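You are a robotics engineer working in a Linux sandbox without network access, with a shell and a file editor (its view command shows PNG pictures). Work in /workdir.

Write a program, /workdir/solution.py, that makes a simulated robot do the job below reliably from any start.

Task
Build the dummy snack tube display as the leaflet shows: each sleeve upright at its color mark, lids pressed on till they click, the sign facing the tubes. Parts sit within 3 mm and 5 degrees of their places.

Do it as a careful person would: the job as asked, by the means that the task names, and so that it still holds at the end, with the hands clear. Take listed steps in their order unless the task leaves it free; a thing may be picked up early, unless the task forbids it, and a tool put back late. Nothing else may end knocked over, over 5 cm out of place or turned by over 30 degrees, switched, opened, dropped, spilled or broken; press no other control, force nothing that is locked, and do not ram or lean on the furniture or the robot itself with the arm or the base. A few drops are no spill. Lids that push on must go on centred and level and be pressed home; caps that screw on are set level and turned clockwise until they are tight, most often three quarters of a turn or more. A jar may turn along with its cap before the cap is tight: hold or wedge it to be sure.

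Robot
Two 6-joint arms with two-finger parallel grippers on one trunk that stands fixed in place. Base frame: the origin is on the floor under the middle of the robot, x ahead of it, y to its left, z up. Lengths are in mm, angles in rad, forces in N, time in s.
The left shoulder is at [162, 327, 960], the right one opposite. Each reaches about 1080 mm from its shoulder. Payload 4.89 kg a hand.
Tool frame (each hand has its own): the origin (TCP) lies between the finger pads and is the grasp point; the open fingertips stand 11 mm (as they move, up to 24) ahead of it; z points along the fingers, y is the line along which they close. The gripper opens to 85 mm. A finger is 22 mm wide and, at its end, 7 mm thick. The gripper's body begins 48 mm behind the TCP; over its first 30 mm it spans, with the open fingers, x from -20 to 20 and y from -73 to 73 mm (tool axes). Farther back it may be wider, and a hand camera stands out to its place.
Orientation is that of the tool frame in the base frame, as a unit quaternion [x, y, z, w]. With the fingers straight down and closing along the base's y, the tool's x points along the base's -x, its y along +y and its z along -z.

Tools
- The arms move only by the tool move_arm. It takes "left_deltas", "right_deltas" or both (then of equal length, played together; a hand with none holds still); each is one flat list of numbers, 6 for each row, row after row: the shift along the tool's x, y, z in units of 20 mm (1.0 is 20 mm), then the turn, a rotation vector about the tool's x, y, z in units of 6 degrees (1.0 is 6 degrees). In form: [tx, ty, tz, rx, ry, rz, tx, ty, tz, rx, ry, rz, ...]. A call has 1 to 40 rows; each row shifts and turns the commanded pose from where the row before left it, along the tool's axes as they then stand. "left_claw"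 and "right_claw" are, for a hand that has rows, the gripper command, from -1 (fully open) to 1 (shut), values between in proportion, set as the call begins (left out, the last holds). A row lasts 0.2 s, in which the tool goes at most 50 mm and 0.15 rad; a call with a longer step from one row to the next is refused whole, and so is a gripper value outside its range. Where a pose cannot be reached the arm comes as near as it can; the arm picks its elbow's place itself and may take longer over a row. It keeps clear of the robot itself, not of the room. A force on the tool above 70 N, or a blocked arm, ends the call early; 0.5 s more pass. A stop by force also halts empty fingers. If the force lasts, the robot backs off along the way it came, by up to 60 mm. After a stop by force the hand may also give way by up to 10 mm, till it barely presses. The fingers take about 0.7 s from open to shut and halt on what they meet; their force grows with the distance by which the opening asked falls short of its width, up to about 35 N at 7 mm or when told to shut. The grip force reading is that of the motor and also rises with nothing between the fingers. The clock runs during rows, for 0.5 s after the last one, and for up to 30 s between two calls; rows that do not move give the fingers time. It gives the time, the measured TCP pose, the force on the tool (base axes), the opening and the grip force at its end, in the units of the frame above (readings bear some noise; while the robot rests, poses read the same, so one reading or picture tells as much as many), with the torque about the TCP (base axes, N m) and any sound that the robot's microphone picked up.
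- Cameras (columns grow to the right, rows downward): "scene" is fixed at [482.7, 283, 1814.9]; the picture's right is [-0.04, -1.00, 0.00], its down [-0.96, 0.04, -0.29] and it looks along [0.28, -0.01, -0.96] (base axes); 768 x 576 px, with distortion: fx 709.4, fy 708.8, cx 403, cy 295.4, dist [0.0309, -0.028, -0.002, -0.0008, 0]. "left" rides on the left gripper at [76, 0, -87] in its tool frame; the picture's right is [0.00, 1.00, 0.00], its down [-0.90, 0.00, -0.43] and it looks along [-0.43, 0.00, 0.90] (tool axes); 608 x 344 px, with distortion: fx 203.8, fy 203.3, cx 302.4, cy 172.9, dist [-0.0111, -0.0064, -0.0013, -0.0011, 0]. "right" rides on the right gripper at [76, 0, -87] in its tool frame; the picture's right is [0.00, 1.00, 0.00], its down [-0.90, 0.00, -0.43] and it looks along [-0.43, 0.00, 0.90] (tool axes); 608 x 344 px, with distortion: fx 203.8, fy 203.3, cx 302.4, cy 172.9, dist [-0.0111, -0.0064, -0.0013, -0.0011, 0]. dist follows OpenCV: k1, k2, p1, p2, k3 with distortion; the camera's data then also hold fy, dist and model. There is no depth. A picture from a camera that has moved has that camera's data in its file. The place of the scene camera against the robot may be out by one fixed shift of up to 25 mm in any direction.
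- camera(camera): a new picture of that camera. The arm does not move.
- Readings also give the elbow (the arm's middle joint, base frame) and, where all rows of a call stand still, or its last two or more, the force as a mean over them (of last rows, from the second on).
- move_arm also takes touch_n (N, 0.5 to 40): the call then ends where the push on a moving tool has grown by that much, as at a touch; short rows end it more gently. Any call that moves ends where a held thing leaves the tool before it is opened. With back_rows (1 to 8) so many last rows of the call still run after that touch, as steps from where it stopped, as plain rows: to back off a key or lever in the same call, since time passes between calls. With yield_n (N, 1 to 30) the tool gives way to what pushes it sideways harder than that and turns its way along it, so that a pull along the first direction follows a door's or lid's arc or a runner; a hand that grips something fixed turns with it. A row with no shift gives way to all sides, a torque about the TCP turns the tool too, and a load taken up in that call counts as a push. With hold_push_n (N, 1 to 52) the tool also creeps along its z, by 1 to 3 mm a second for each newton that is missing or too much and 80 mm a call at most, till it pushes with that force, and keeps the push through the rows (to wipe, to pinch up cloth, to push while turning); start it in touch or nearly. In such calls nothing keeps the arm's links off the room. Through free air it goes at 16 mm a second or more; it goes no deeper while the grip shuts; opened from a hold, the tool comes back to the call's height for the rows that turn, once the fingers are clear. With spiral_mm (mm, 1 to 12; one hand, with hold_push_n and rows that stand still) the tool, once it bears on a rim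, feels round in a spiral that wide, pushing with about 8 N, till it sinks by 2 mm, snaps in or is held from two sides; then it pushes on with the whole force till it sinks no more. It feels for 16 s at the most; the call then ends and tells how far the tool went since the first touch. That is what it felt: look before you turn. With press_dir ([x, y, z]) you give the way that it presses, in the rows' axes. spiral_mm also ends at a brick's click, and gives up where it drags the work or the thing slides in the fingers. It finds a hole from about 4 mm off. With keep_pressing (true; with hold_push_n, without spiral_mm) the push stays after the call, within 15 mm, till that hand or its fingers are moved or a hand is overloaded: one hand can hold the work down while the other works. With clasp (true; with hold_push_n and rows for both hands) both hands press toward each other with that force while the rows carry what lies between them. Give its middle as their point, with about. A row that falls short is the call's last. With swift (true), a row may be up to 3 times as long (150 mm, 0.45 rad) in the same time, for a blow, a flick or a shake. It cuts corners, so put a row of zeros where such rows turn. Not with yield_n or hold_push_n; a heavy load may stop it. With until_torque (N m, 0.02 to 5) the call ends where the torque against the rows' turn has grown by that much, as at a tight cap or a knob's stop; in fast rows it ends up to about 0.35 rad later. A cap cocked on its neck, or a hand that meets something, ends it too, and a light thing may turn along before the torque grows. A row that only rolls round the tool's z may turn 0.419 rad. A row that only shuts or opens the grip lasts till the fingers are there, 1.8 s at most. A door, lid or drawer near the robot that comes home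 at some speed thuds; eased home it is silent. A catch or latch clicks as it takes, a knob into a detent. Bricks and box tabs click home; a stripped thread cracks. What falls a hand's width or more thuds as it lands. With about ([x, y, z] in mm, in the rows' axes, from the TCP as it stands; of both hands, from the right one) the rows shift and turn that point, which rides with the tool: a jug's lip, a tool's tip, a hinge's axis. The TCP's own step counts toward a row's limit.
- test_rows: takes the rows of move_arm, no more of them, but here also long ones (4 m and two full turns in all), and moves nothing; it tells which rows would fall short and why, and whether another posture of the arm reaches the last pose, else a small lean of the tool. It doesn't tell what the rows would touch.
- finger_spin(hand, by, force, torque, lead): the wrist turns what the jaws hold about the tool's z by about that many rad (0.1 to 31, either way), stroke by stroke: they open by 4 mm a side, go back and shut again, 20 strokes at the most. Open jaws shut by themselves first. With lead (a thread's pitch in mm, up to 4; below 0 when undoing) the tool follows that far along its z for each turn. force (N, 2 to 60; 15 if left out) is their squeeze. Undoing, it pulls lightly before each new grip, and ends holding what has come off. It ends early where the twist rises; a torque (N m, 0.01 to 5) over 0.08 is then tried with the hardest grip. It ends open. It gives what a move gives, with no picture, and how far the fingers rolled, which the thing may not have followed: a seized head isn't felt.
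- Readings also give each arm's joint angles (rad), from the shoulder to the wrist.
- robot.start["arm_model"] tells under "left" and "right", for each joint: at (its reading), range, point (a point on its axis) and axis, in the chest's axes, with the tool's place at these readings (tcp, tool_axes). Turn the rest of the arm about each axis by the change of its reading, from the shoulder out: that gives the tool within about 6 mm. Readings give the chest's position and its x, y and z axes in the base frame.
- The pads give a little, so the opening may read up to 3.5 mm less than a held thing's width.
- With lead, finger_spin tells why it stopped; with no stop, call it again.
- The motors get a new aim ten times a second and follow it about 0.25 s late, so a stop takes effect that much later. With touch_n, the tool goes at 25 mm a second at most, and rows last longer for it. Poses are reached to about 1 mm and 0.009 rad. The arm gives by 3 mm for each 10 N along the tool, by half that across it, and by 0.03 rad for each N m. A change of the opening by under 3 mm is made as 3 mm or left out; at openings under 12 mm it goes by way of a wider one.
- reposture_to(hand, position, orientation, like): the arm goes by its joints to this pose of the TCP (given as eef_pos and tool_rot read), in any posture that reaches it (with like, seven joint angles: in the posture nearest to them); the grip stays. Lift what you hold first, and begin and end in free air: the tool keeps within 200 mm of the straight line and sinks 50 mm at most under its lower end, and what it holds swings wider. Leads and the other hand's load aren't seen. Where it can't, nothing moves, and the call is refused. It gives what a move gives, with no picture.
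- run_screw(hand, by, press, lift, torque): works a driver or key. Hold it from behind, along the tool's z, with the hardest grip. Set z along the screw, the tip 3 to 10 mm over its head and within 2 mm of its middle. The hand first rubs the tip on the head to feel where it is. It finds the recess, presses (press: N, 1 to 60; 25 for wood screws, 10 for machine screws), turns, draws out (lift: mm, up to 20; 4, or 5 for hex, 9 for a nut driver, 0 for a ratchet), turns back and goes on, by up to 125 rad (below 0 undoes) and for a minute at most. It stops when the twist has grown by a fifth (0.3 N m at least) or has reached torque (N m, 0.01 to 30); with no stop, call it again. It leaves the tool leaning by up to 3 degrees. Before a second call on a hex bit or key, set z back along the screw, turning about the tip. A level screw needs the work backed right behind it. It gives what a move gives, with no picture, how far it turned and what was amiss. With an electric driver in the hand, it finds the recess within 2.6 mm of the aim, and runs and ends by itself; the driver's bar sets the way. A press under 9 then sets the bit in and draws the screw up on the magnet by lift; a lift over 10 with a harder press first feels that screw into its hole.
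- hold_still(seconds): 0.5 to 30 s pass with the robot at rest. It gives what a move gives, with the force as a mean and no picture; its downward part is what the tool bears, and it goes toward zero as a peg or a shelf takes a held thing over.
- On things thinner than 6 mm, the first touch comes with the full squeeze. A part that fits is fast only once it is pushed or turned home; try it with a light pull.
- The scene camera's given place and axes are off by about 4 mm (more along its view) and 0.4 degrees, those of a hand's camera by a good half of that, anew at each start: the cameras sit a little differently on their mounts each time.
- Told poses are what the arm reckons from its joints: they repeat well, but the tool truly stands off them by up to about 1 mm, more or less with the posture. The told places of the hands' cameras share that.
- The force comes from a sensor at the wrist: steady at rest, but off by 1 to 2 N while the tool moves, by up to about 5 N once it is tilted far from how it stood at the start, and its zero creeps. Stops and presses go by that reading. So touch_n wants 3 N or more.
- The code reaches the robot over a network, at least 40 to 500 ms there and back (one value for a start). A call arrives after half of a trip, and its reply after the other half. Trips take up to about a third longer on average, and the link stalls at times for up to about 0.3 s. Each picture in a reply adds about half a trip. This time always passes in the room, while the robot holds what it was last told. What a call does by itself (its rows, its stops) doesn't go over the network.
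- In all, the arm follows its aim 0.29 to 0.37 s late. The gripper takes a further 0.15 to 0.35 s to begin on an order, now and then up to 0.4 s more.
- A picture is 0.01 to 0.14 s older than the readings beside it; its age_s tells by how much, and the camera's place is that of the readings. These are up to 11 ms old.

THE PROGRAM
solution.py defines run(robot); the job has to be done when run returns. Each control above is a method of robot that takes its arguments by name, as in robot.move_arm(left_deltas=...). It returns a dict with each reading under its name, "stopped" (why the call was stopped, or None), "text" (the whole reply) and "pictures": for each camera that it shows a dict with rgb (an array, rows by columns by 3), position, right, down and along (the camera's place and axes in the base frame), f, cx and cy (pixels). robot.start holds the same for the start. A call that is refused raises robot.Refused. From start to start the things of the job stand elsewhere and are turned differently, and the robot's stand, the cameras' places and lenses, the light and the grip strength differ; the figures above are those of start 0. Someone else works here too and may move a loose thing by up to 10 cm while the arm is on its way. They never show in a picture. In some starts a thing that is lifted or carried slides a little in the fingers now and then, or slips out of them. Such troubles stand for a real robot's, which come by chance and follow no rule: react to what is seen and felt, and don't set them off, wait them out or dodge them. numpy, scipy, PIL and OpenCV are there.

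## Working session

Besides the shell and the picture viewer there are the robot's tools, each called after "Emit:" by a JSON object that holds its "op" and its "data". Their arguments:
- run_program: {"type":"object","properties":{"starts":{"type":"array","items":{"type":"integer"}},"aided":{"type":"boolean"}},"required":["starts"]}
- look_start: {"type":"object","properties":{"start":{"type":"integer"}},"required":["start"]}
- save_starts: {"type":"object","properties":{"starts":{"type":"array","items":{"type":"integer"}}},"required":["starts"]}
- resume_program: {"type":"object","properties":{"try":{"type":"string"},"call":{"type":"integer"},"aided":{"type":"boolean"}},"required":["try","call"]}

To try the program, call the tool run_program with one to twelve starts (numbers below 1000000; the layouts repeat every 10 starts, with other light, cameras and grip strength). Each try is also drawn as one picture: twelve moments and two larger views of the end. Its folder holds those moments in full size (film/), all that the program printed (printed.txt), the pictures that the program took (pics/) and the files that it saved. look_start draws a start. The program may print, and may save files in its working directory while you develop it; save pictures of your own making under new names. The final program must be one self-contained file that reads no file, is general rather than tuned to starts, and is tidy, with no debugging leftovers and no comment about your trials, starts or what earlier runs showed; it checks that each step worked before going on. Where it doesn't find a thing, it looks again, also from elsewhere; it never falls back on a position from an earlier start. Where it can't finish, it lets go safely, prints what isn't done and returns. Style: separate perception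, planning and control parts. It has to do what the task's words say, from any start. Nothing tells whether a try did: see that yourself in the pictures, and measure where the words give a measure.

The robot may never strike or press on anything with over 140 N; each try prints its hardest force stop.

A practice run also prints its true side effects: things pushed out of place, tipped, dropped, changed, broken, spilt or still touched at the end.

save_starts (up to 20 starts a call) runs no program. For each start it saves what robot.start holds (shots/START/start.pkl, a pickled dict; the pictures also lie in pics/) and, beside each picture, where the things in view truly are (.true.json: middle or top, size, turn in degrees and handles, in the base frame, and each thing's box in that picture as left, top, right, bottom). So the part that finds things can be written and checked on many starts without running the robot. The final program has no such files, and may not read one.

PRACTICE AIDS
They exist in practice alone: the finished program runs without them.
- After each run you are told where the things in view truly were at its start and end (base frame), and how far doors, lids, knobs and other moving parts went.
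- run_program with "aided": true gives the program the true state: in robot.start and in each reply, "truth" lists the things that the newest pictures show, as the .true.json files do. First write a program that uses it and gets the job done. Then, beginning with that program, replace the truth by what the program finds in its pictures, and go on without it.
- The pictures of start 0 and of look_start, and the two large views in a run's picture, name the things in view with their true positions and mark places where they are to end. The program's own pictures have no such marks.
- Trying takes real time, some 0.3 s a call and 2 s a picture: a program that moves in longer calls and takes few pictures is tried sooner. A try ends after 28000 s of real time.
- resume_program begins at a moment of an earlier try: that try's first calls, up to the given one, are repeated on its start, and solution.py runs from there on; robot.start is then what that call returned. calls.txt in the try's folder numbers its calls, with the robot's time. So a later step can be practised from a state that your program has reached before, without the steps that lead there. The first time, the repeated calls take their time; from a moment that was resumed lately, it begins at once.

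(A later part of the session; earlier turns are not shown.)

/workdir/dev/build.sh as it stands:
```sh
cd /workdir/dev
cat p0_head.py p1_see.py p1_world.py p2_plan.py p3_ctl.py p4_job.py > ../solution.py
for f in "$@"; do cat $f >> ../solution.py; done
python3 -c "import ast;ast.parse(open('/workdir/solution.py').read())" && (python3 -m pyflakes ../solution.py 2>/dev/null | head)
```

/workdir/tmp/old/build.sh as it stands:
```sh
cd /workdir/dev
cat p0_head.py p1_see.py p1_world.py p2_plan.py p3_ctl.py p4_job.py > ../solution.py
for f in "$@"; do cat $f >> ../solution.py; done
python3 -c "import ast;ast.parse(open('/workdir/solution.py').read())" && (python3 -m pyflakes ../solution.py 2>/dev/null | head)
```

```bash
cd /workdir/dev; sed -n 400,760p p2_plan.py
```

```text
def look_pose(world, pick):
    """Back from a grasp, and up, until the fingers are over all loose parts."""
    height = world.table_z + world.headroom() + 24
    pose = backed(pick, np.clip((height - pick.p[2]) / max(-pick.R[2, 2], 0.1), 55.0, 170.0))
    return pose.shifted(max(height - pose.p[2], 0) * UP)


def lift_pose(arm, pick, height):
    """Straight up from a grasp, or back along the fingers where the arm doesn't reach that."""
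    above = pick.shifted(height * UP)
    spare = arm.solve(above.p[None], above.R[None])[0][0]
    return above if spare > 2 else backed(pick, height / max(-pick.R[2, 2], 0.3))


def clear_height(world, thing):
    """How far a thing has to go up to be free of what it stands on, in or around."""
    under = [other for other in itertools.chain(*world.stacks) if math.dist(other.centre[:2], thing.centre[:2]) < 25]
    if thing.kind == "sign":
        under = [other for other in (world.rest, world.stand) if other and other.distance(thing.frame.p) < 10]
    spare = 9 + SIGN_SAG * (thing.kind == "sign")
    return max([LIFT] + [other.surface()[:, 2].max() - thing.surface()[:, 2].min() + spare for other in under])


def carrying_way(planner, thing, grasp, start, goal, margin=11.0):
    """A way for a held thing. An upright round part would clear all other things also if it had slid down."""
    part = part_balls(thing.kind)
    sag = SHAPES[thing.kind].sag if thing.kind in SHAPES and thing.upright else 0.0
    sagged = part[part[:, 2] < min(sag, 6)] - (0, 0, sag, 0)
    balls = np.vstack([hand_balls(grasp.width), grasp.frame.inverse().carry(np.r_[part, sagged])])
    floors = np.r_[np.full(len(balls) - len(sagged), 16.0), np.full(len(sagged), 16.0 - sag)]
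    return planner.way(start, goal, balls, margin, floors, keep_low=True)


def first_with_way(planner, moves):
    """The cheapest of the moves whose thing can be carried."""
    for move in sorted((move for move in moves if np.isfinite(move.cost)), key=lambda move: move.cost)[:8]:
        lift = lift_pose(planner.arm, move.pick, clear_height(planner.world, move.thing))
        if carrying_way(planner, move.thing, move.grasp, lift, move.hover, 14.0):
            return move
    return None


def round_grasp(shape, degrees, cost, end=ORIGIN):
    """A grip across a round part, closing along its y and leaning against its axis."""
    lean = math.radians(degrees)
    axes, tip = tool_frame(np.zeros(3), 0.0, lean).R, fingertip_reach(shape.grip_width)
    if shape.height > 40:
        pad, height = np.array([0, 0, tip - 15.0]), shape.tip_height + 15.0
    else:
        pad = np.array([np.clip(13.0 * lean, -9.5, 9.5), 0, tip])
        height = shape.tip_height + (11 - abs(pad[0])) * abs(math.sin(lean))
    return Grasp(end @ Frame(height * UP - axes @ pad, axes), shape.grip_width, shape.squeeze, cost)


def seating_grasps(kind):
    return [round_grasp(SHAPES[kind], *pair) for pair in LEAN_COSTS.items()]


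def all_grasps(kind):
    """Also steep ones, and those from the foot's side."""
    foot = DISC if kind == "weight" else SHAPES[kind]
    return [round_grasp(shape, degrees, cost, end) for degrees, cost in {**LEAN_COSTS, **STEEP_LEAN_COSTS}.items()
            for shape, end in ((SHAPES[kind], ORIGIN), (foot, upside_down(foot.height)))]


def giving_costs(planner, grasp, goals, drop):
    """The tool's frames over some goals of a part, and what it costs to let go of the part at each."""
    tools = [goal @ grasp.frame for goal in goals]
    choices = [[tool, tool.shifted((drop + HOVER) * UP), backed(tool, 25), backed(tool, 60)] for tool in tools]
    return [choice[1] for choice in choices], planner.costs(choices, hand_balls(grasp.width + 12), 2.0)


def turning_costs(arm, starts, ends):
    yaws = [np.array([arm.to_polar(tool_pose(tool))[3] for tool in tools]) for tools in (starts, ends)]
    return 3.0 * np.abs(yaws[0][:, None] - yaws[1])


def ways_to_take(planner, part, grasps):
    """For each grasp that can be had: it, its frames all round the part's axis, and the opening and cost for each."""
    arm, world, planner = planner.arm, planner.world, planner.without(part)
    rise = clear_height(world, part)
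    for grasp in grasps:
        spun = [standing(0, 0, 0, yaw) @ grasp.frame for yaw in YAWS]
        picks = [part.frame @ frame for frame in spun]
        choices = [[pick, backed(pick, 20), backed(pick, 45), look_pose(world, pick), lift_pose(arm, pick, rise)]
                   for pick in picks]
        openings = np.array([min(grasp.width + 24, 85), grasp.width + 10])
        costs = np.array([planner.costs(choices, hand_balls(opening), 3.0) for opening in openings]) + [[0], [12]]
        if np.isfinite(costs).any():
            costs += [20.0 * (not planner.sees(pick.to_world(HAND_CAMERA.p), part.centre)) + 60 * abs(pick.R[2, 1])
                      for pick in picks]
            yield grasp, spun, openings[costs.argmin(0)], grasp.cost + costs.min(0)


def plan_move(planner, part, takings, goals, drop=0.0, beneath=()):
    """A move that brings a round part to one of some frames, which it may meet the drop's height before."""
    planner, at_goal, moves = planner.without(part), planner.without(part, *beneath), []
    for grasp, spun, openings, taking in takings:
        hovers, giving = giving_costs(at_goal, grasp, goals, drop)
        if np.isinf(giving).all():
            continue
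        costs = taking[:, None] + giving + turning_costs(planner.arm, [part.frame @ frame for frame in spun], hovers)
        for _ in range(2):
            i, j = np.unravel_index(costs.argmin(), costs.shape)
            if np.isfinite(costs[i, j]):
                moves.append(Move(part, replace(grasp, frame=spun[i]), openings[i], hovers[j], costs[i, j]))
                costs[np.abs(wrap(YAWS - YAWS[i])) < 0.6] = np.inf
        if moves and min(move.cost for move in moves) < grasp.cost + 25:
            move = first_with_way(planner, moves)
            if move:
                return move
            moves = []
    return first_with_way(planner, moves)


def pairings(world, kind):
    """The (part, pocket)s that may come next, those with short ways first."""
    pairs = [(part, index) for part in world.loose for index in world.open_pockets(kind)
             if part.kind == kind and (kind != "sleeve" or part.color == world.marks[index])]
    along = world.stand.frame.R[:, 0]
    return sorted(pairs, key=lambda pair: world.stand.distance(pair[0].centre) + 40 * (pair[1] != 1)
                  + 0.3 * abs((pair[0].centre - world.pocket(pair[1])) @ along))


def plan_seating(planner, kind):
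    """The pocket that gets a part of this kind next and the move that brings it there, or None."""
    world, shape = planner.world, SHAPES[kind]
    for part, index in pairings(world, kind):
        goals = [standing(*world.seat(index, kind), yaw) for yaw in YAWS]
        takings = ways_to_take(planner, part, seating_grasps(kind))
        move = plan_move(planner, part, takings, goals, shape.entry - shape.seat + shape.sag, world.stacks[index])
        if move:
            return index, move
    return None


def free_places(world, thing, arms, least_room=56.0):
    """Places on the table with room for a thing, well within some arms' reach, the nearest first."""
    places = world.work_area(25.0)
    room = np.min([other.distance(places + z * UP) for other in world.things([thing]) for z in (8, 80)], axis=0)
    far = np.max([np.linalg.norm((places - arm.mount)[:, :2], axis=1) for arm in arms], axis=0)
    costs = np.linalg.norm(places - thing.centre, axis=1) + 5 * np.maximum(120 - room, 0) + 3 * np.maximum(far - 760, 0)
    costs[(room < least_room) | (far > 920)] = np.inf
    chosen = []
    while len(chosen) < 5 and np.isfinite(costs.min()):
        chosen.append(places[costs.argmin()])
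        costs[np.linalg.norm(places - chosen[-1], axis=1) < 80] = np.inf
    return chosen


def table_goals(world, part, arms):
    """Lists of frames in which to leave a part on the table for the first of the arms, the best first.

    Where a flat part can't be set upright, it is left tilted so that it falls upright, if need be from just
    over the table. Failing that, a part is laid down elsewhere, a tall one with its top toward the arm.
    """
    places = free_places(world, part, arms)
    for (degrees, height), place in itertools.product(WAYS_TO_LEAVE[part.kind], places):
        if degrees >= 90 and math.dist(place[:2], part.centre[:2]) < 70:
            continue
        toward = arms[0].bearing(place) + np.pi / 2
        yaws = toward + (np.linspace(-0.6, 0.6, 5) if degrees == 90 else YAWS[::2] if degrees else YAWS)
        yield [resting(part.kind, place + height * UP, yaw, math.radians(degrees)) @ standing(0, 0, 0, spin)
               for yaw in yaws for spin in ((np.pi / 2, -np.pi / 2) if degrees else (0.0,))]


def plan_relocation(planner, part, main_arm):
    """A move that leaves a part where the main arm has it easier, or None."""
    takings = list(ways_to_take(planner, part, all_grasps(part.kind)))
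    moves = (plan_move(planner, part, takings, goals)
             for goals in table_goals(planner.world, part, (main_arm, planner.arm)))
    return next(filter(None, moves), None)


def neighbours(world, part):
    """The loose parts that may hem a part in, the nearest first."""
    gaps = {other: other.distance(part.surface()).min() for other in world.loose if other is not part}
    return sorted((other for other in gaps if gaps[other] < 35), key=gaps.get)


def plan_setting_down(planner, part, grasp, start):
    """The tool's frame over a free place for the part that it holds, or None."""
    closing = grasp.frame.R[:, 1]
    square = replace(grasp, frame=standing(0, 0, 0, math.atan2(closing[0], closing[1])) @ grasp.frame)
    for goals in table_goals(planner.world, part, (planner.arm,)):
        hovers, costs = giving_costs(planner, square, goals, 0.0)
        costs += 5 * turning_costs(planner.arm, [start], hovers)[0]
        if np.isfinite(costs.min()) and carrying_way(planner, part, grasp, start, hovers[costs.argmin()]):
            return hovers[costs.argmin()]
    return None


def plan_press(planner, top, drag=np.zeros(3)):
    """The frame of the shut hand whose fingertips touch a point from above, and may drag it along; or None."""
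    best = (np.inf, None)
    for degrees in (0, -10, 10, -20, 20, -30, 30, -45, 45):
        lean = math.radians(degrees)
        tip = np.array([11.0 * np.sign(lean), 0.0, fingertip_reach(0.0)])
        tools = [tool_frame(np.zeros(3), yaw, lean) for yaw in YAWS]
        tools = [tool.shifted(top - tool.R @ tip) for tool in tools]
        costs = planner.costs([[tool.shifted(height * UP + share * drag) for height in (10, 40) for share in (0, 1)]
                               for tool in tools], hand_balls(0.0), 4.0)
        rolls = planner.arm.solve(np.array([tool.p for tool in tools]), np.array([tool.R for tool in tools]))[1]
        costs += abs(degrees) + np.abs(rolls) + 0.3 * np.abs([tool.R[:, 1] @ drag for tool in tools])
        if costs.min() < best[0]:
            best = (costs.min(), tools[costs.argmin()])
    return best[1]


def plan_drag(planner, part):
    """The shut hand's frame on top of a part and a shift that rolls or slides the part into the open, or None."""
    points = part.frame.to_world(part_balls(part.kind)[:, :3])
    if np.ptp(part.surface()[:, 2]) > 70:       # it would topple
        return None

    def crowding(shift):
        gaps = [thing.distance(points + share * shift) for thing in planner.world.things([part]) for share in (0.5, 1)]
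        far = math.dist((part.centre + shift)[:2], planner.arm.mount[:2])
        return np.exp(-np.maximum(gaps, -5) / 12).sum() + 0.1 * max(far - 800, 0)

    for shift in sorted((DRAG * heading(yaw) for yaw in YAWS[::2]), key=crowding)[:5]:
        plumb = part.centre - shift / 5 + np.outer(np.arange(50), UP)
        tool = plan_press(planner, plumb[part.distance(plumb) < 1].max(0), shift)
        if tool:
            return tool, shift
    return None


# ---- moving the sign

SIGN_TILT = math.radians(5)     # within its plane, so that one corner finds the slot first
SIGN_INSET = 6.0                # of that corner from its place along the slot
SIGN_ASIDE = -8.0               # across the slot, where that corner can be set on the stand's top
SIGN_OPENING = 40.0
STEADYING_OPENING = 24.0
STEADYING_SPAN = (-13.0, 20.0)  # of the strokes, across the slot


def sign_grasps():
    """Grips of the top edge near one of its ends."""
    grasps, sign, balls = [], Thing("sign", ORIGIN), hand_balls(3.0)
    for end, offset, facing, degrees in itertools.product((-1, 1), (70, 86, 50, 25), (1, -1), range(-60, 61, 10)):
        tool = tool_frame(np.zeros(3), 0.0 if end * facing > 0 else np.pi, math.radians(degrees))
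        tool = tool.shifted(np.array([end * offset, 0, SIGN_HEIGHT - 17]) - tool.R @ PAD)
        body = tool.carry(balls[balls[:, 2] < -55])
        if (sign.distance(body[:, :3]) - body[:, 3]).min() > 8:
            cost = 0.4 * abs(degrees) + 0.3 * abs(offset - 70) + 8 * (facing < 0)
            grasps.append(Grasp(tool, BOXES["sign"][1], BOXES["sign"][1], cost))
    return grasps


def near_corner(grasp_frame):
    """The sign's lower corner at the end at which it is gripped, in its own frame."""
    return np.array([math.copysign(SIGN_HALF, grasp_frame.to_world(PAD)[0]), 0.0, 0.0])


def slipped(grip, sag, droop):
    """The sign's frame in the tool's once its near corner has sunk by the sag, and the far one by the droop more."""
    corner = near_corner(grip.inverse())
    turned = grip.turned(-droop / (2 * corner[0]) * grip.R[:, 1], PAD)
    return turned.shifted(((grip.to_world(corner) - turned.to_world(corner)) @ grip.R[:, 2] - sag) * grip.R[:, 2])


def sign_entry(slot, corner, across, height):
    """The sign's frame, tilted, with a corner over the slot or beside it, at a height above the stand."""
    end = np.sign(corner[0])
    return slot.turned(end * SIGN_TILT * slot.R[:, 1], slot.to_world(corner)).shifted(
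        slot.R @ [-end * SIGN_INSET, across, SLOT_DEPTH + height])


def sign_hover(slot, grasp_frame):
    """The tool's frame to which the sign is carried."""
    return sign_entry(slot, near_corner(grasp_frame), SIGN_ASIDE, SIGN_SAG + 6) @ grasp_frame


def sign_taking_costs(planner, frame, grasps, rise):
    picks = [frame @ grasp.frame for grasp in grasps]
    choices = [[pick, backed(pick, 50), lift_pose(planner.arm, pick, rise)] for pick in picks]
    return planner.costs(choices, hand_balls(SIGN_OPENING), 6.0) + [grasp.cost for grasp in grasps]


def slotting_costs(planner, grasps):
    """The tool's frames over the slot, and what it costs to put the sign into it, for each grasp."""
    slot = planner.world.slot()
    shifts = [12 * UP] + [across * slot.R[:, 1] for across in STEADYING_SPAN]
    choices = [[sign_hover(slot, grasp.frame), backed(slot @ grasp.frame, 50)]
               + [slot.shifted(shift) @ grasp.frame for shift in shifts] for grasp in grasps]
    return [choice[0] for choice in choices], planner.costs(choices, hand_balls(STEADYING_OPENING), 5.0)


def plan_sign(planner):
    """A move that takes the upright sign from where it is to over the slot, or None."""
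    sign, grasps = planner.world.sign, sign_grasps()
    planner = planner.without(sign)
    hovers, costs = slotting_costs(planner.alone(), grasps)
    costs += sign_taking_costs(planner, sign.frame, grasps, clear_height(planner.world, sign))
    moves = [Move(sign, grasp, SIGN_OPENING, hover, cost) for grasp, hover, cost in zip(grasps, hovers, costs)]
    return first_with_way(planner.alone(), moves)


def arm_gaps(*sides):
    """For two (arm, tool frames): the gap between the arms at each pair of their frames."""
    bodies = (np.array([arm.body(tool, SIGN_OPENING) for tool in tools]) for arm, tools in sides)
    firsts, lasts = (balls[:, balls[0, :, 3] > 20] for balls in bodies)
    balls = lasts.reshape(-1, 4)
    gaps = [Body(first).distance(balls[:, :3]) - 1.4 * balls[:, 3] for first in firsts]
    return np.reshape(gaps, (len(firsts), len(lasts), -1)).min(2)


def plan_handover(giver, taker):
    """The giver's move that brings the sign to where the taker can grip its other end, or None."""
    world, sign = giver.world, giver.world.sign
    giver, taker = giver.without(sign), taker.alone().without(sign)
    grasps = np.array([grasp for grasp in sign_grasps() if abs(grasp.frame.to_world(PAD)[0]) > 60])
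    ends = np.array([near_corner(grasp.frame)[0] for grasp in grasps])
    first_costs = sign_taking_costs(giver, sign.frame, grasps, clear_height(world, sign))
    last_costs = slotting_costs(taker, grasps)[1]
    moves = []
    for place, yaw in itertools.product(free_places(world, sign, (giver.arm, taker.arm), 30.0), YAWS[::2]):
        meeting = standing(*place + (SIGN_SAG + 10) * UP, yaw)
        room = min(thing.distance(meeting.carry(part_balls("sign"))[:, :3]).min() for thing in world.things([sign]))
        if room < 25:
            continue
        giving = first_costs + sign_taking_costs(giver, meeting, grasps, 0.0) + max(70 - room, 0)
        taking = last_costs + sign_taking_costs(taker, meeting, grasps, LIFT)
        for end in (-SIGN_HALF, SIGN_HALF):
            firsts, lasts = np.isfinite(giving) & (ends == end), np.isfinite(taking) & (ends != end)
            if firsts.any() and lasts.any():
                hovers, picks = ([meeting @ grasp.frame for grasp in grasps[some]] for some in (firsts, lasts))
                gaps = arm_gaps((giver.arm, hovers), (taker.arm, picks))
                costs = giving[firsts] + np.where(gaps > 25, taking[lasts], np.inf).min(1)
                best = costs.argmin()
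                moves.append(Move(sign, grasps[firsts][best], SIGN_OPENING, hovers[best], costs[best]))
    return first_with_way(giver, moves)


def steadying_strokes(slot, tool, opening):
    """For open fingers astride the sign in its slot: where to go across the slot, and how far a row.

    The slot has play, in which the sign may lean either way. One finger tips it back as far as it
    goes, which brings its foot to the front wall; the other then slowly raises it to that wall.
    """
    gap = (opening - BOXES["sign"][1]) / 2
    tips = slot.to_local(tool.to_world(grid((-11, 11), [0], [fingertip_reach(opening)])))
    back, front = gap + 0.45 + (tips[:, 2].min() - SLOT_DEPTH) * math.radians(3.3), -gap - 1.3
    return [(back - 3, 1.5), (back, 1.0), (back - 3, 1.0), (front + 13, 3.0), (front + 7, 1.0), (front, 0.5),
            (front + 2, 0.5), (0.0, 3.0)]
```

```bash
cd /workdir/dev; cat p3_ctl.py; sed -n 1,330p p4_job.py
```

```text
# ======================================================================================
# Control
# ======================================================================================

class Trouble(Exception):
    """A step did not go as planned."""


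class Lost(Trouble):
    """The held part has left the fingers."""


class Hand:
    """Moves one hand and keeps its readings.

    Rows count from the commanded pose, which the robot doesn't tell; the aim keeps track of it.
    The camera's told place is steadier than the told tool pose, so each picture trims the latter.
    """

    def __init__(self, rig, name):
        self.rig, self.name = rig, name
        self.arm = Arm(name, rig.robot.start)
        self.trim, self.falls_short = ORIGIN, False
        self.aim = self.frame
        mount = self.frame.inverse() @ camera_frame(rig.robot.start["pictures"][name])
        usual = np.linalg.norm(mount.p - HAND_CAMERA.p) < 3 and angle_between(mount, HAND_CAMERA) < 0.01
        self.mount = HAND_CAMERA if usual else mount

    def _reading(self, key):
        return self.rig.readings[f"{self.name}_{key}"]

    def _told_frame(self):
        axes = Rotation.from_quat(self._reading("tool_rot")).as_matrix()
        return Frame(np.array(self._reading("eef_pos"), float), axes)

    @property
    def frame(self):
        """The tool's measured frame."""
        told = self._told_frame()
        return Frame(self.trim.p + told.p, self.trim.R @ told.R)

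    @property
    def yaw(self):
        return tool_pose(self.aim)[3]

    @property
    def down(self):
        """The way down in the tool's axes."""
        return [float(value) for value in -self.aim.R[2]]

    @property
    def opening(self):
        return float(self._reading("width"))

    @property
    def grip_force(self):
        return float(self._reading("gripper_force"))

    @property
    def body(self):
        return self.arm.body(self.frame, self.opening)

    def picture(self):
        picture = self.rig.picture(self.name)
        seen, told = camera_frame(picture) @ self.mount.inverse(), self._told_frame()
        self.trim = Frame(seen.p - told.p, seen.R @ told.R.T)
        if not self.falls_short:
            twist = Rotation.from_matrix(seen.R @ self.aim.R.T).as_rotvec()
            play = np.linalg.norm(twist) < 0.02     # the joints' play evens out over several pictures
            self.aim = Frame(seen.p, turn((0.15 if play else 1.0) * twist) @ self.aim.R)
        return picture

    def _call(self, rows, **options):
        """Why the call was stopped, if it was."""
        options[f"{self.name}_deltas"] = [float(value) for value in np.ravel(rows)]
        try:
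            self.rig.move(**options)
        except self.rig.robot.Refused as refusal:
            return f"a move was refused: {refusal}"
        self.falls_short = "out of reach" in self.rig.readings["text"]
        return self.rig.readings["stopped"]

    def follow(self, frames, rest=0, opening=None, **options):
        """Runs through tool frames, one a row, then rests for some rows.

        Tells whether the touch that was asked for ended it. Any other stop is trouble.
        """
        rows = []
        for frame in frames:
            step = self.aim.inverse() @ frame
            rows.append(np.r_[step.p / 20, Rotation.from_matrix(step.R).as_rotvec() / math.radians(6)])
            self.aim = frame
        rows += [np.zeros(6)] * rest
        if opening is not None:
            options[f"{self.name}_claw"] = float(np.clip(1 - opening / 42.5, -1, 1))
        for first in range(0, len(rows), 40):
            stopped = self._call(rows[first:first + 40], **options)
            if stopped:
                turned = angle_between(self.aim, self.frame) > 0.02
                self.aim = self.frame if turned else Frame(self.frame.p, self.aim.R)
                if "as much as was asked" in stopped:
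                    return True
                raise (Lost if "left the tool" in stopped else Trouble)(stopped)
        return False

    def line(self, *goals, step=20.0, **options):
        """Goes straight to one tool frame after the other."""
        frames = []
        for start, goal in zip((self.aim, *goals), goals):
            spin = Rotation.from_matrix(start.R.T @ goal.R).as_rotvec()
            count = max(1, math.ceil(max(np.linalg.norm(goal.p - start.p), 200 * np.linalg.norm(spin)) / step))
            frames += [Frame(start.p + share * (goal.p - start.p), start.R @ turn(share * spin))
                       for share in np.arange(1, count + 1) / count]
        return self.follow(frames, **options)

    def shift(self, by, **options):
        return self.line(self.aim.shifted(by), **options)

    def grip(self, opening):
        """Sets the fingers' opening and waits for them."""
        self.follow([], rest=3, opening=opening)
        return self.opening

    def holds(self, width):
        return max(width - 7, width / 3) < self.opening < width + 3 and self.grip_force > 0.6

    def take_hold(self, grasp):
        self.grip(grasp.width - grasp.squeeze)
        return self.holds(grasp.width)

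    def back_off(self, distance=60.0):
        self.line(backed(self.aim, distance), step=15.0, rest=2)
        if self.falls_short:
            self.line(self.frame, rest=2)

    def press_down(self, force):
        """Presses straight down and eases off again, giving way sideways so that nothing is dragged."""
        for push in (force, 1.5):
            self.follow([], rest=6, hold_push_n=push, yield_n=1.5, press_dir=self.down)
        self.aim = self.frame

    def wipe(self, shift, force):
        """Goes along while it presses down."""
        self.shift(shift, step=3.0, rest=2, hold_push_n=force, press_dir=self.down)
        self.aim = Frame(self.frame.p, self.aim.R)


class Rig:
    """The robot: its newest readings, what it has heard and its two hands."""

    def __init__(self, robot):
        self.robot, self.readings = robot, robot.start
        self.hands = [Hand(self, name) for name in ("left", "right")]
        self.snaps = 0

    def move(self, **options):
        self.readings = self.robot.move_arm(**options)
        self.snaps += any("heard" in line and ("snap" in line or "click" in line)
                          for line in self.readings["text"].splitlines())

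    def picture(self, camera):
        return self.robot.camera(camera=camera)["pictures"][camera]


# ======================================================================================
# The job
# ======================================================================================

ATTEMPTS = 10       # at a step; three times as many at the chores that follow other steps
CHORES = ("getting clear", "checking the stand", "examining a part")
CALIBRATION_VIEWS = ((0.0, 0.0, 260), (0.0, 0.25, 215), (0.8, 0.0, 195), (1.6, 0.0, 240), (2.5, 0.0, 205),
                     (0.0, -0.4, 215), (-1.6, -0.4, 215), (-1.6, 0.0, 240))     # yaw, lean, distance
FEW_VIEWS = ((0.0, 0.3, 280), (1.6, 0.0, 280), (-1.6, 0.0, 280))
HOPS = [np.zeros(3)] * 2 + [radius * heading(angle) for radius, count in ((1.4, 6), (2.8, 8))
                            for angle in np.arange(count) * 2 * np.pi / count]
SIGN_HOPS = (0.0, 0.5, -0.5, 1.0, -1.0, 1.6, -1.6, 2.2, -2.2)      # across the slot
SIGN_BITE = 7.0     # how deep the sign's first corner goes before the rest follows


class Job:
    """Takes the leaflet's steps one by one, checking each.

    The arm that is nearer to the stand does the work; the other helps with what that one can't reach or see.
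    """

    def __init__(self, robot):
        self.rig, self.world = Rig(robot), World()
        self.hand, self.helper = self.rig.hands
        self.grasp = None           # of the held thing
        self.attempt = 0            # how often the present step has been tried before
        self.in_trouble = False
        self.snaps_before = 0       # as the newest part was taken
        self.pressed = set()        # the pockets whose lids are home
        self.sign_home = False
        self.sign_bias = 0.0        # across the slot, against the way that the sign was left leaning

    def other(self, hand):
        return self.helper if hand is self.hand else self.hand

    # ---- moving the empty hands

    def planner(self, hand):
        world, other = self.world, self.other(hand)
        obstacles = world.things() + [Body(other.body)] + [world.held] * (world.holder == other.name)
        return Planner(hand.arm, world, obstacles, self.attempt)

    def travel(self, hand, goal, opening=None, margin=20.0):
        """Takes a hand to a tool frame, over all loose parts. Tells whether there is a way."""
        planner = self.planner(hand)
        balls = np.vstack([hand_balls(width) for width in {hand.opening, hand.opening if opening is None else opening}])
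        way = planner.way(hand.aim, goal, balls, margin, self.world.headroom())
        if way:
            hand.follow(planner.frames_along(way, 38.0), rest=2, opening=opening)
        return bool(way)

    def go(self, hand, goal, opening):
        """The same, if need be more closely past things, or by way of the hand's parking place."""
        if self.travel(hand, goal, opening) or self.travel(hand, goal, opening, 9.0):
            return
        if not (self.travel(hand, hand.arm.parked(), min(opening, hand.opening), 9.0)
                and self.travel(hand, goal, opening, 9.0)):
            raise Trouble("there is no free way")

    def park(self, hand, bearing=PARKING_BEARINGS[0]):
        goal = hand.arm.parked(bearing)
        if np.linalg.norm(goal.p - hand.frame.p) > 20 and hand.name != self.world.holder:
            self.go(hand, goal, 85.0)

    def get_clear(self):
        """After trouble, opens a hand that is down among the things and draws it back."""
        for hand in self.rig.hands:
            gap = self.planner(hand).rate([[hand.frame]], hand_balls(hand.opening))[1][0]
            if gap < 15 and hand.name != self.world.holder:
                hand.grip(min(hand.opening + 14, 85))
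                hand.back_off()
        self.in_trouble = False

    # ---- looking

    def look(self, hand):
        view = View(hand.picture(), self.world.cameras[hand.name])
        view.mask_robot(np.vstack([hand.frame.carry(hand_balls(hand.opening)), self.other(hand).body]))
        return view

    def look_from_above(self):
        view = View(self.rig.picture("scene"), self.world.cameras["scene"])
        view.mask_robot(np.vstack([hand.body for hand in self.rig.hands]))
        return view

    def look_at(self, hand, target, distance, cost=None, margin=25.0):
        """A view of a place from a cheap viewpoint, by default with the hand turned as it is. None if there is none."""
        for farther in (0, 60, 130):
            for tool in self.planner(hand).viewpoints(target, distance + farther, cost or posed_like(hand.yaw), margin):
                if self.travel(hand, tool, margin=margin - 5):
                    return self.look(hand)
        return None

    def views_of_stand(self, hand, poses):
        middle = self.world.stand.frame.p + STAND_HEIGHT * UP
        self.park(self.other(hand))
        ahead, outward = hand.arm.bearing(middle), hand.arm.mirror[1]
        return list(filter(None, (self.look_at(hand, middle, distance, posed_like(ahead + outward * yaw, lean))
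                                  for yaw, lean, distance in poses)))

    def get_bearings(self):
        """Finds the things, and the true places of the cameras against the stand."""
        world = self.world = World()
        for bearing in np.roll(PARKING_BEARINGS, -self.attempt):
            for hand in self.rig.hands:
                self.park(hand, bearing)
            scene = self.look_from_above()
            world.survey(scene)
            if world.stand and world.sign:
                break
        if world.stand is None:
            raise Trouble("the stand is not in sight")
        self.hand, self.helper = sorted(self.rig.hands,
                                        key=lambda hand: np.linalg.norm(hand.arm.mount - world.stand.frame.p))
        self.park(self.helper)
        hand, as_seen = self.hand, world.stand.frame.p
        views = (self.look_at(hand, as_seen, 330, posed_like(hand.arm.bearing(as_seen) + yaw), FAR)
                 for yaw in (0.0, 0.8, -0.8))
        if not any(view and world.locate_stand([view]) for view in views):
            raise Trouble("the hand's camera doesn't find the stand")
        world.align_scene(scene, as_seen)
        as_seen, views = world.stand.frame.p, self.views_of_stand(hand, CALIBRATION_VIEWS)
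        if len(views) < 4 or not world.calibrate_hand(hand.name, views):
            raise Trouble("the views of the stand don't agree")
        world.align_scene(scene, as_seen)
        for view in views:
            world.review(view)
            world.survey(view)
        if not world.read_marks(views):
            raise Trouble("the marks can't be read")
        views = self.views_of_stand(self.helper, FEW_VIEWS)
        if views:
            world.calibrate_hand(self.helper.name, views)

    def find_stand(self):
        """Makes sure of the stand's place. If the working hand is full, it stays and the helper looks too."""
        world, hand = self.world, self.hand
        world.stand.sure = True
        views = self.views_of_stand(self.helper if world.holder == hand.name else hand, FEW_VIEWS)
        if not world.locate_stand(views + [self.look(hand)]):
            raise Trouble("the stand is not clearly seen")

    def views_of_table(self):
        """Looks from above, then with the hands from more and more places."""
        for hand in self.rig.hands:
            self.park(hand, PARKING_BEARINGS[self.attempt % 3])
        yield (scene := self.look_from_above())
        for target, turned in search_targets(self.world, scene):
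            for hand in (self.hand, self.helper):
                view = self.look_at(hand, target, 300, posed_like(hand.arm.bearing(target) + turned))
                self.park(self.helper)
                if view:
                    yield view
                    break

    def search(self):
        """Looks for what is unaccounted for. In the end, it makes do with poorer likenesses."""
        world, views = self.world, []
        for view in self.views_of_table():
            views.append(view)
            world.review(view)
            world.survey(view)
            for part in [part for part in world.loose if not part.sure]:
                self.examine(part)
            if world.is_complete():
                return
        for view in views:
            world.survey(view, FAINT)
        if not world.is_complete():
            world.ruled_out.clear()
            raise Trouble("not all things are found")

    def views_of_part(self, part):
        """A hand and its views of a part from several sides; after a miss from others, and steeper ones of a weight."""
        world, place = self.world, np.r_[part.centre[:2], self.world.table_z + 25]
        turned, slope = 0.7 * len(world.ruled_out), 2.2 if part.kind == "weight" and world.ruled_out else 1.2
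        for hand in (self.hand, self.helper):
            self.park(self.other(hand))
            ways = [heading(hand.arm.bearing(place) + turned + aside) - slope * UP for aside in (0.0, 1.9, -1.9)]
            views = list(filter(None, (self.look_at(hand, place, 260, looking_along(hand.yaw, way), 30.0)
                                       for way in ways)))
            if len(views) > 1:
                return hand, views
        return None, []

    def examine(self, part):
        """Finds how a doubted part lies.

        An empty pocket looks much like a seated weight, and a lid on its back like an upright one, so these are felt.
        """
        world, (hand, views) = self.world, self.views_of_part(part)
        if not views:
            return world.rule_out(part)
        if not world.locate(part, views):
            return
        if part.kind == "core" and not part.upright and not world.check_ends(part, views):
            ways = [side * part.frame.R[:, 2] - 0.7 * UP for side in (-1, 1)]
            views.append(self.look_at(hand, part.centre, 240, looking_along(hand.yaw, *ways), 30.0))
            world.check_ends(part, filter(None, views))
        if part.kind == "lid" and world.stands_free(part) and self.feels_hollow(hand, part):
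            part.frame = part.frame @ upside_down(SHAPES["lid"].height)
        for index, stack in enumerate(world.stacks):
            if stack == [part] and self.feels_hollow(hand, part):
                world.misses.append(part.frame.p)
                world.unstack(index)

    def feels_hollow(self, hand, part):
        """Whether the fingertips meet nothing where the middle of a part's top should be."""
        tool = plan_press(self.planner(hand), part.frame.to_world(SHAPES[part.kind].height * UP))
        if tool is None:
            return False
        height = self.feel(hand, tool)
        hand.shift(35 * UP, step=12.0, rest=2)
        return height < -5

    def feel(self, hand, tool, step=3.0):
        """Lowers the shut fingertips till they touch. Returns how far above this tool frame that is."""
        self.go(hand, tool.shifted(30 * UP), 0.0)
        hand.picture()
        if not hand.line(tool.shifted(8 * UP), step=5.0, touch_n=4):
            hand.line(tool.shifted(-8 * UP), step=step, touch_n=4)
        return hand.frame.p[2] - tool.p[2]

    # ---- handling a round part

    def take(self, hand, move):
        """Grips a part and carries it over its goal."""
        world, part, grasp, color = self.world, move.thing, move.grasp, move.thing.color
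        self.go(hand, look_pose(world, move.pick), move.opening)
        if part not in world.review(self.look(hand)) and not (part.sure and self.attempt > 1):
            world.doubt(part)
            raise Trouble(f"the {part.kind} is not where it was")
        ways_in = [move.pick, backed(move.pick, 20), backed(move.pick, 45)]
        spare, gap = self.planner(hand).without(part).rate([ways_in], hand_balls(move.opening))
        if part.color != color or spare[0] < 0 or gap[0] < 2:
            raise Trouble(f"the {part.kind} needs another grasp")
        part.sure = False
        if hand.line(backed(move.pick, 50), move.pick, touch_n=8, rest=1):
            raise Trouble(f"the fingers met something on their way to the {part.kind}")
        if world.measure(self.look(hand), part) is False and part.upright:
            raise Trouble(f"the {part.kind} is no longer there")
        if np.linalg.norm(move.pick.p - hand.frame.p) > 1.2:
            hand.shift(move.pick.p - hand.frame.p, touch_n=8)
        if not hand.take_hold(grasp):
            world.misses.append(part.frame.p)
            raise Trouble(f"the grip on the {part.kind} failed")
        view = self.look(hand)
        part.frame = part.frame.shifted(-hand.frame.to_local(part.centre)[1] * hand.frame.R[:, 1])
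        world.measure(view, part, least_share=0.25)
        part.sure, self.grasp, self.snaps_before = True, grasp, self.rig.snaps
        world.take_up(part, hand.name, hand.frame.inverse() @ part.frame)
        self.carry(hand, move.hover)

    def holding_hand(self):
        return next(hand for hand in self.rig.hands if hand.name == self.world.holder)

    def track_held(self):
        """Brings the held thing's frame up to date with the hand's, and returns it."""
        self.world.held.frame = self.holding_hand().frame @ self.world.grip
        return self.world.held.frame

    def lift(self, hand):
        """The tool's frame once the held thing is clear, and the grasp as it now is."""
        world = self.world
        self.track_held()
        return (lift_pose(hand.arm, hand.aim, clear_height(world, world.held)),
                replace(self.grasp, frame=world.grip.inverse()))

    def carry(self, hand, hover):
        world, planner, (lift, grasp) = self.world, self.planner(hand), self.lift(hand)
        way = carrying_way(planner, world.held, grasp, lift, hover)
        if way is None:
            raise Trouble(f"there is no way for the {world.held.kind}")
        hand.line(lift, step=7.0)
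        hand.follow(planner.frames_along(way, 22.0), rest=2)
        self.track_held()

    def release(self, hand):
        self.world.let_go()
        hand.grip(self.grasp.width + 12)
        hand.back_off()

    def set_down(self, hand):
        """Lowers the held thing till it touches, or till the hand all but does, and lets go.

        How it comes to rest remains to be seen.
        """
        world, thing, balls = self.world, self.world.held, hand.body
        self.track_held()
        lowest = min(thing.surface()[:, 2].min() + 2, (balls[:, 2] - balls[:, 3])[balls[:, 3] > 5].min() - 2)
        hand.shift((world.table_z - lowest) * UP, step=3.0, touch_n=4)
        self.track_held()
        world.doubt(thing)
        self.release(hand)

    def put_aside(self):
        """Sets the held part down on the table, to be taken anew."""
        hand, (lift, grasp) = self.holding_hand(), self.lift(self.holding_hand())
        hover = plan_setting_down(self.planner(hand), self.world.held, grasp, lift)
        if hover is None:
            raise Trouble("there is no place for it")
        self.carry(hand, hover)
        self.set_down(hand)

    def relocate(self, part):
        """Leaves a part upright, or nearer to that, where the working arm can take it.

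        If it is hemmed in, a neighbour is moved away instead, or it is dragged into the open.
        """
        for thing, hand in itertools.product([part] + neighbours(self.world, part), (self.hand, self.helper)):
            self.park(self.other(hand))
            move = plan_relocation(self.planner(hand), thing, self.hand.arm)
            if move:
                self.take(hand, move)
                self.world.measure_held(self.look(hand), hand.frame)
                return self.set_down(hand)
        self.world.doubt(part)
        for hand in (self.hand, self.helper):
            plan = plan_drag(self.planner(hand), part)
            if plan:
                return self.drag(hand, *plan)
        raise Trouble(f"the {part.kind} can't be taken")

    def drag(self, hand, tool, shift):
        if abs(self.feel(hand, tool, 1.0)) < 7:
            hand.wipe(shift, 3.5)
        hand.shift(35 * UP, step=8.0, rest=2)
```

```bash
cd /workdir/dev; sed -n 330,700p p4_job.py
```

```text
    def line_up(self, index, offset):
        """Brings the held part upright and just over its seat."""
        world, hand, part = self.world, self.hand, self.world.held
        shape = SHAPES[part.kind]
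        for _ in range(5):
            if not hand.holds(self.grasp.width):
                raise Lost(f"the {part.kind} has left the fingers")
            view = self.look(hand)
            if not world.measure_held(view, hand.frame):
                raise Trouble(f"the {part.kind} is not seen in the fingers")
            if part.frame.tilt > 0.21 or np.linalg.norm((world.grip @ self.grasp.frame).p) > 14:
                raise Trouble(f"the {part.kind} has slid far in the fingers")
            if not world.measure_stand(view, part):
                raise Trouble("the stand is not where it was")
            error = world.seat(index, part.kind) + offset + (shape.entry - shape.seat + 3.5) * UP - part.frame.p
            if part.frame.tilt > 0.025:
                level = np.cross(part.frame.R[:, 2], UP)
                hand.line(hand.aim.turned(level, part.frame.p).shifted(error + 5 * UP), step=8.0, rest=2)
            elif np.linalg.norm(error[:2]) > 0.6 or abs(error[2]) > 2.5:
                hand.shift(error, step=6.0, rest=2)
            else:
                hand.aim = hand.aim.shifted(np.r_[error[:2], 0])
                return

    def insert(self, index):
        """Lowers the held part onto its seat, lifting and aiming anew where it lands on a rim."""
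        world, hand, part = self.world, self.hand, self.world.held
        drop = SHAPES[part.kind].entry - SHAPES[part.kind].seat

        def height():
            return self.track_held().p[2] - world.seat(index, part.kind)[2]

        for number, offset in enumerate(HOPS):
            self.line_up(index, offset)
            if part.kind == "sleeve":       # on a rim, it slides in its light grip
                hand.shift(-13 * UP, step=3.0, touch_n=5, rest=1)
                world.measure_held(self.look(hand), hand.frame)
            if part.kind != "sleeve" or height() < drop - 4:
                hand.shift(-(height() + 4) * UP, step=3.0 if drop < 30 else 4.5, touch_n=5)
            if height() > 2.5 and part.kind == "lid" and number:
                hand.shift(-(height() + 6) * UP, step=3.0, touch_n=13)
            if height() < 2.5:
                part.frame = Frame(np.r_[part.frame.p[:2], world.seat(index, part.kind)[2]])
                return
            hand.line(Frame(hand.frame.p + (drop + 4 - height()) * UP, hand.aim.R), step=6.0, rest=2)
        raise Trouble(f"the {part.kind} doesn't go home")

    def add_part(self, kind):
        """Adds one part of a kind to a pocket that lacks it."""
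        world, hand = self.world, self.hand
        parts = [part for part in world.loose if part.kind == kind]
        self.park(self.helper)
        for part in parts:
            view = kind == "sleeve" and part.color is None and self.look_at(hand, part.centre, 210)
            if view:
                world.measure(view, part)
        plan = plan_seating(self.planner(hand), kind)
        if plan is None and not pairings(world, kind):
            for part in parts:
                world.doubt(part)
            raise Trouble("no sleeve shows the colour that is wanted")
        if plan is None:
            return self.relocate(parts[self.attempt % len(parts)])
        index, move = plan
        self.take(hand, move)
        self.insert(index)
        part, part.sure = move.thing, False
        self.release(hand)
        view = self.look(hand)
        world.measure_stand(view, part)
        if not world.measure_placed(view, part, index):
            raise Trouble(f"the {kind} doesn't sit right")
        world.stack(part, index)

    def press_lid(self, index):
        world, hand = self.world, self.hand
        tool = plan_press(self.planner(hand), world.stacks[index][-1].frame.p + SHAPES["lid"].height * UP)
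        if tool is None:
            raise Trouble("the lid can't be reached")
        height = self.feel(hand, tool)
        for force in (30, 40, 50) if abs(height) < 4 else ():
            hand.press_down(force)
            if self.rig.snaps > self.snaps_before or force == 50 and self.attempt > 1:
                self.pressed.add(index)
                break
        hand.shift(35 * UP, step=12.0, rest=2)
        if index not in self.pressed:
            world.unstack(index)
            raise Trouble("the lid doesn't click home")

    # ---- handling the sign

    def inspect_sign(self, hand):
        """Measures the upright sign from both ends of its front, or as near to that as the arm gets."""
        world, sign, views = self.world, self.world.sign, []
        for aside, across in ((-0.3, 0.6), (0.3, 0.6), (0.0, -0.6)):
            direction = sign.frame.R @ [aside, across, -0.8]
            view = self.look_at(hand, sign.centre, 290, looking_along(hand.yaw, direction), 35.0)
            if view and world.held and not views:
                world.measure_held_sign(view, self.other(hand).frame)
            if view and world.sign_is_in_slot():
                world.register(view, 1.5)
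            views += filter(None, [view])
            if len(views) >= 2 and world.measure_sign(views):
                return views
        if world.held is None:
            world.doubt(sign)
        raise Trouble("the sign is not where it was")

    def grip_sign(self, hand, move, views):
        world = self.world
        self.go(hand, look_pose(world, move.pick), move.opening)
        view = self.look(hand)
        gone = world.held is None and self.attempt < 4 and world.sign_is_gone(view)
        if gone or not world.measure_sign(views + [view]):
            raise Trouble("the sign is not where it was")
        if hand.line(move.pick, touch_n=6, rest=1):
            raise Trouble("the fingers met something on their way to the sign")
        hand.picture()
        hand.shift(move.pick.p - hand.frame.p, rest=1)
        if not hand.take_hold(move.grasp):
            raise Trouble("the grip on the sign failed")
        hand.picture()
        if world.held:
            self.release(self.other(hand))
        self.grasp = move.grasp
        world.take_up(world.sign, hand.name, between_pads(hand.frame.inverse() @ world.sign.frame))

    def fetch_sign(self):
        """Brings the sign over the slot, by way of the helper if the working arm can't reach it."""
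        world, hand, helper = self.world, self.hand, self.helper
        self.park(helper)
        if world.held is None and plan_sign(self.planner(hand)) is None:
            self.park(hand)
            views = self.inspect_sign(helper)
            move = plan_handover(self.planner(helper), self.planner(hand))
            if move is None:
                raise Trouble("the sign can't be taken")
            self.grip_sign(helper, move, views)
            self.carry(helper, move.hover)
        views = self.inspect_sign(hand)
        move = plan_sign(self.planner(hand))
        if move is None:
            raise Trouble("the sign needs another grasp")
        self.grip_sign(hand, move, views)
        self.park(helper)
        self.carry(hand, move.hover)

    def measure_sign_in_hand(self):
        """The holding hand's camera sees the sign only edge-on, so another one sees whether it has slid."""
        world, helper, slot = self.world, self.helper, self.world.slot()
        front, back = (slot.R @ [0, side, -0.7] for side in (1, -1))
        self.track_held()
        view = (self.look_at(helper, slot.p + 70 * UP, 340, looking_along(helper.yaw, front, back), 40.0)
                or self.look_from_above())
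        if world.register(view, view.calibration.slack):
            world.measure_held_sign(view, self.hand.frame)
        self.park(helper)

    def line_up_sign(self, corner, across, height=3.0):
        """Brings the sign's near corner over the slot, or beside it."""
        world, hand, sign = self.world, self.hand, self.world.sign
        for _ in range(3):
            if not hand.holds(self.grasp.width):
                raise Lost("the sign has left the fingers")
            view = self.look(hand)
            self.track_held()
            if not world.measure_stand(view, sign):
                raise Trouble("the stand is not where it was")
            slot = world.slot()
            entry = sign_entry(slot, corner, across, height)
            error = entry.to_world(corner) - sign.frame.to_world(corner)
            if angle_between(entry, sign.frame) > 0.025:
                hand.line(entry.shifted(6 * UP) @ world.grip.inverse(), step=5.0, rest=2)
            elif abs(error @ slot.R[:, 1]) > 0.4 or np.linalg.norm(error) > 1.5:
                hand.shift(error, step=5.0, rest=2)
            else:
                hand.aim = hand.aim.shifted(error * [1, 1, 0])
                return

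    def lower_sign(self, corner, by, step):
        """Lowers the sign till it touches. Returns how high a corner then seems to be over the stand's top."""
        self.hand.shift(-by * UP, step=step, touch_n=3)
        self.track_held()
        return self.world.sign_height(corner)

    def level_sign(self, corner):
        """Turns the sign about a corner till its lower edge is level."""
        tilted = self.track_held()
        spin = math.asin(tilted.R[2, 0]) * self.world.slot().R[:, 1]
        self.hand.line(self.hand.aim.turned(spin, tilted.to_world(corner)), step=2.0, touch_n=5)

    def find_sign_in_hand(self, corner):
        """Sees how the sign lies between the pads, and checks that by setting it on the stand's top.

        Tilted, it shows how far it has slid down. Level, it shows how far its other end has drooped.
        """
        world, hand = self.world, self.hand
        self.measure_sign_in_hand()
        for _ in range(4):
            height = max(world.sign_height(corner), 3.0)
            self.line_up_sign(corner, SIGN_ASIDE, height)
            sag = self.lower_sign(corner, height + SIGN_SAG, 1.5)
            hand.shift(5 * UP, step=2.5, rest=2)
            self.level_sign(corner)
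            droop = self.lower_sign(-corner, 12.0, 1.5) - sag
            hand.shift(5 * UP, step=2.5, rest=2)
            if max(abs(sag), droop) < 2.5:
                return
            world.grip = slipped(world.grip, sag, max(droop, 0.0))
            self.track_held()

    def insert_sign(self):
        """Sets the corner under the hand into the slot, then lets the rest of the edge follow."""
        world, hand, corner = self.world, self.hand, near_corner(self.world.grip.inverse())
        for number, across in enumerate(SIGN_HOPS):
            if number % 3 == 0:
                self.find_sign_in_hand(corner)
            self.line_up_sign(corner, across)
            height = self.lower_sign(corner, 3.0 + SIGN_BITE, 1.0)
            if height < 2.5 - SIGN_BITE:
                break
            hand.shift((3.0 - height) * UP, step=4.0, rest=2)
        else:
            raise Trouble("the sign doesn't find the slot")
        slot = world.slot()
        hand.picture()
        press = math.copysign(2.0 + min(self.attempt, 3), corner[0])    # on the slot's end, so that the far corner fits
        error = corner + (press, 0, SLOT_DEPTH - SIGN_BITE) - slot.to_local(self.track_held().to_world(corner))
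        hand.shift(slot.R @ (error * [1, 0, 1]), step=2.0, touch_n=5)
        self.level_sign(corner)
        hand.shift(-0.7 * press * slot.R[:, 0], step=1.0)
        hand.shift(-(SLOT_DEPTH - SIGN_BITE + 3) * UP, step=2.0, touch_n=5)
        hand.picture()
        self.measure_sign_in_hand()
        if not world.sign_is_in_slot():
            raise Trouble("the sign doesn't go down the slot")

    def straddle_sign(self):
        """Brings the open fingers astride the sign in its slot."""
        hand, upright = self.hand, self.world.slot() @ self.grasp.frame
        self.go(hand, backed(upright, 55), SIGN_OPENING)
        hand.picture()
        if hand.line(upright, touch_n=6, rest=1):
            raise Trouble("the fingers met something on their way to the sign")

    def steady_sign(self):
        hand, slot = self.hand, self.world.slot()
        for across, step in steadying_strokes(slot, hand.frame, hand.grip(STEADYING_OPENING)):
            hand.picture()
            error = across + self.sign_bias - slot.to_local(hand.frame.to_world(PAD))[1]
            hand.shift(error * slot.R[:, 1], step=step, rest=2)
        hand.back_off(50.0)

    def add_sign(self):
        world, hand, sign = self.world, self.hand, self.world.sign
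        if world.holder == hand.name:
            self.carry(hand, sign_hover(world.slot(), world.grip.inverse()))
        elif world.held or not world.sign_is_in_slot():
            self.fetch_sign()
        else:
            self.straddle_sign()
        if world.held:
            self.insert_sign()
            world.let_go()
        self.steady_sign()
        sign.error = 2.0
        self.inspect_sign(hand)
        if world.sign_is_in_slot():
            self.sign_home = abs(world.sign_lean()) < (1.9 if self.attempt < 4 else 2.3)
            self.sign_bias = np.clip(self.sign_bias - np.sign(world.sign_lean()), -2, 2)

    def find_sign(self):
        world = self.world
        world.rest = world.sign = None
        self.search()

    # ---- the whole

    def next_step(self):
        """The name and the action of what is to be done next, or None."""
        world = self.world
        if self.in_trouble:
            return "getting clear", self.get_clear
        if world.marks is None:
            return "finding the stand", self.get_bearings
        if world.held and world.held.kind in SHAPES:
            return f"putting a {world.held.kind} aside", self.put_aside
        if not world.stand.sure:
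            return "checking the stand", self.find_stand
        if world.held:
            return "setting up the sign", self.add_sign
        for part in world.loose:
            if not part.sure:
                return "examining a part", partial(self.examine, part)
        if not world.is_complete():
            return "finding all things", self.search
        if not world.sign.sure:
            return "finding the sign", self.find_sign
        for part in world.loose:
            if not world.stands_free(part):
                return f"setting a {part.kind} upright", partial(self.relocate, part)
        for index, stack in enumerate(world.stacks):
            if len(stack) == len(SHAPES) and index not in self.pressed:
                return "pressing a lid", partial(self.press_lid, index)
        for kind in SHAPES:
            if world.open_pockets(kind):
                return f"adding a {kind}", partial(self.add_part, kind)
        return None if self.sign_home else ("setting up the sign", self.add_sign)

    def undone(self):
        """What the display still lacks."""
        lacks = [f"{list(SHAPES)[level]} {index + 1}" for level in range(len(SHAPES))
                 for index, stack in enumerate(self.world.stacks) if len(stack) <= level]
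        lacks += [f"the press on lid {index + 1}" for index in range(3) if index not in self.pressed]
        return lacks + ["the sign"] * (not self.sign_home)

    def try_step(self, name, action):
        """A fit or a plan that breaks down is trouble, too. After trouble near the stand, that may have moved."""
        try:
            action()
        except (Trouble, ValueError) as trouble:
            print(f"{name}: {trouble}")
            world, self.in_trouble = self.world, True
            if world.marks and name not in CHORES and world.is_near_stand(self.hand.frame.p):
                world.stand.sure = False
            if isinstance(trouble, Lost) and world.held:
                self.track_held()
                world.doubt(world.let_go())

    def run(self):
        attempts = collections.Counter()
        while step := self.next_step():
            key = step[0], len(self.undone())
            self.attempt = attempts[key]
            attempts[key] += 1
            if self.attempt == ATTEMPTS * (3 if step[0] in CHORES else 1):
                break
            self.try_step(*step)
        if self.world.held:
            self.try_step("letting go", partial(self.set_down, self.holding_hand()))
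        for hand in self.rig.hands:
            self.try_step("parking", partial(self.park, hand))
        print(f"Not done: {', '.join(self.undone())}." if self.undone() else "The display is built.")


def run(robot):
    Job(robot).run()
```

```bash
while [ ! -f /tmp/bash_jobs.1000/1edb767e0615/rc ]; do sleep 5; done; cat /tmp/bash_jobs.1000/1edb767e0615/stdout
```

```text
     40 ok
weight 120 out>25: 4  >50: 2 max 134 mean h 32 rows 17.6
core 120 out>25: 15  >50: 11 max 191 mean h 53 rows 22.5
sleeve 120 out>25: 11  >50: 8 max 144 mean h 74 rows 25.9
lid 122 out>25: 7  >50: 2 max 263 mean h 66 rows 25.4
sign 46 out>25: 10  >50: 6 max 205 mean h 67 rows 44.2
     40 ok
weight 120 out>25: 1  >50: 0 max 39 mean h 32 rows 17.5
core 120 out>25: 1  >50: 0 max 39 mean h 55 rows 21.9
sleeve 120 out>25: 1  >50: 0 max 39 mean h 75 rows 25.1
lid 122 out>25: 1  >50: 0 max 39 mean h 68 rows 25.0
sign 46 out>25: 11  >50: 6 max 124 mean h 65 rows 45.9
```

```bash
cd /workdir/dev; tar czf ../bak/dev_062.tgz *.py *.sh; sh build.sh; python3 lint.py; awk 'length>120{print FILENAME": "FNR": "length}' ../solution.py; wc ../solution.py; grep -n -i -E "dbg|debug|trace|open\(|pickle|truth|start [0-9]|run [0-9]" ../solution.py | head; cp ../solution.py good_062.txt
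```

```text
long way 43
2938 lines; over 120: 0 max 120
  2937  17473 147320 ../solution.py
```

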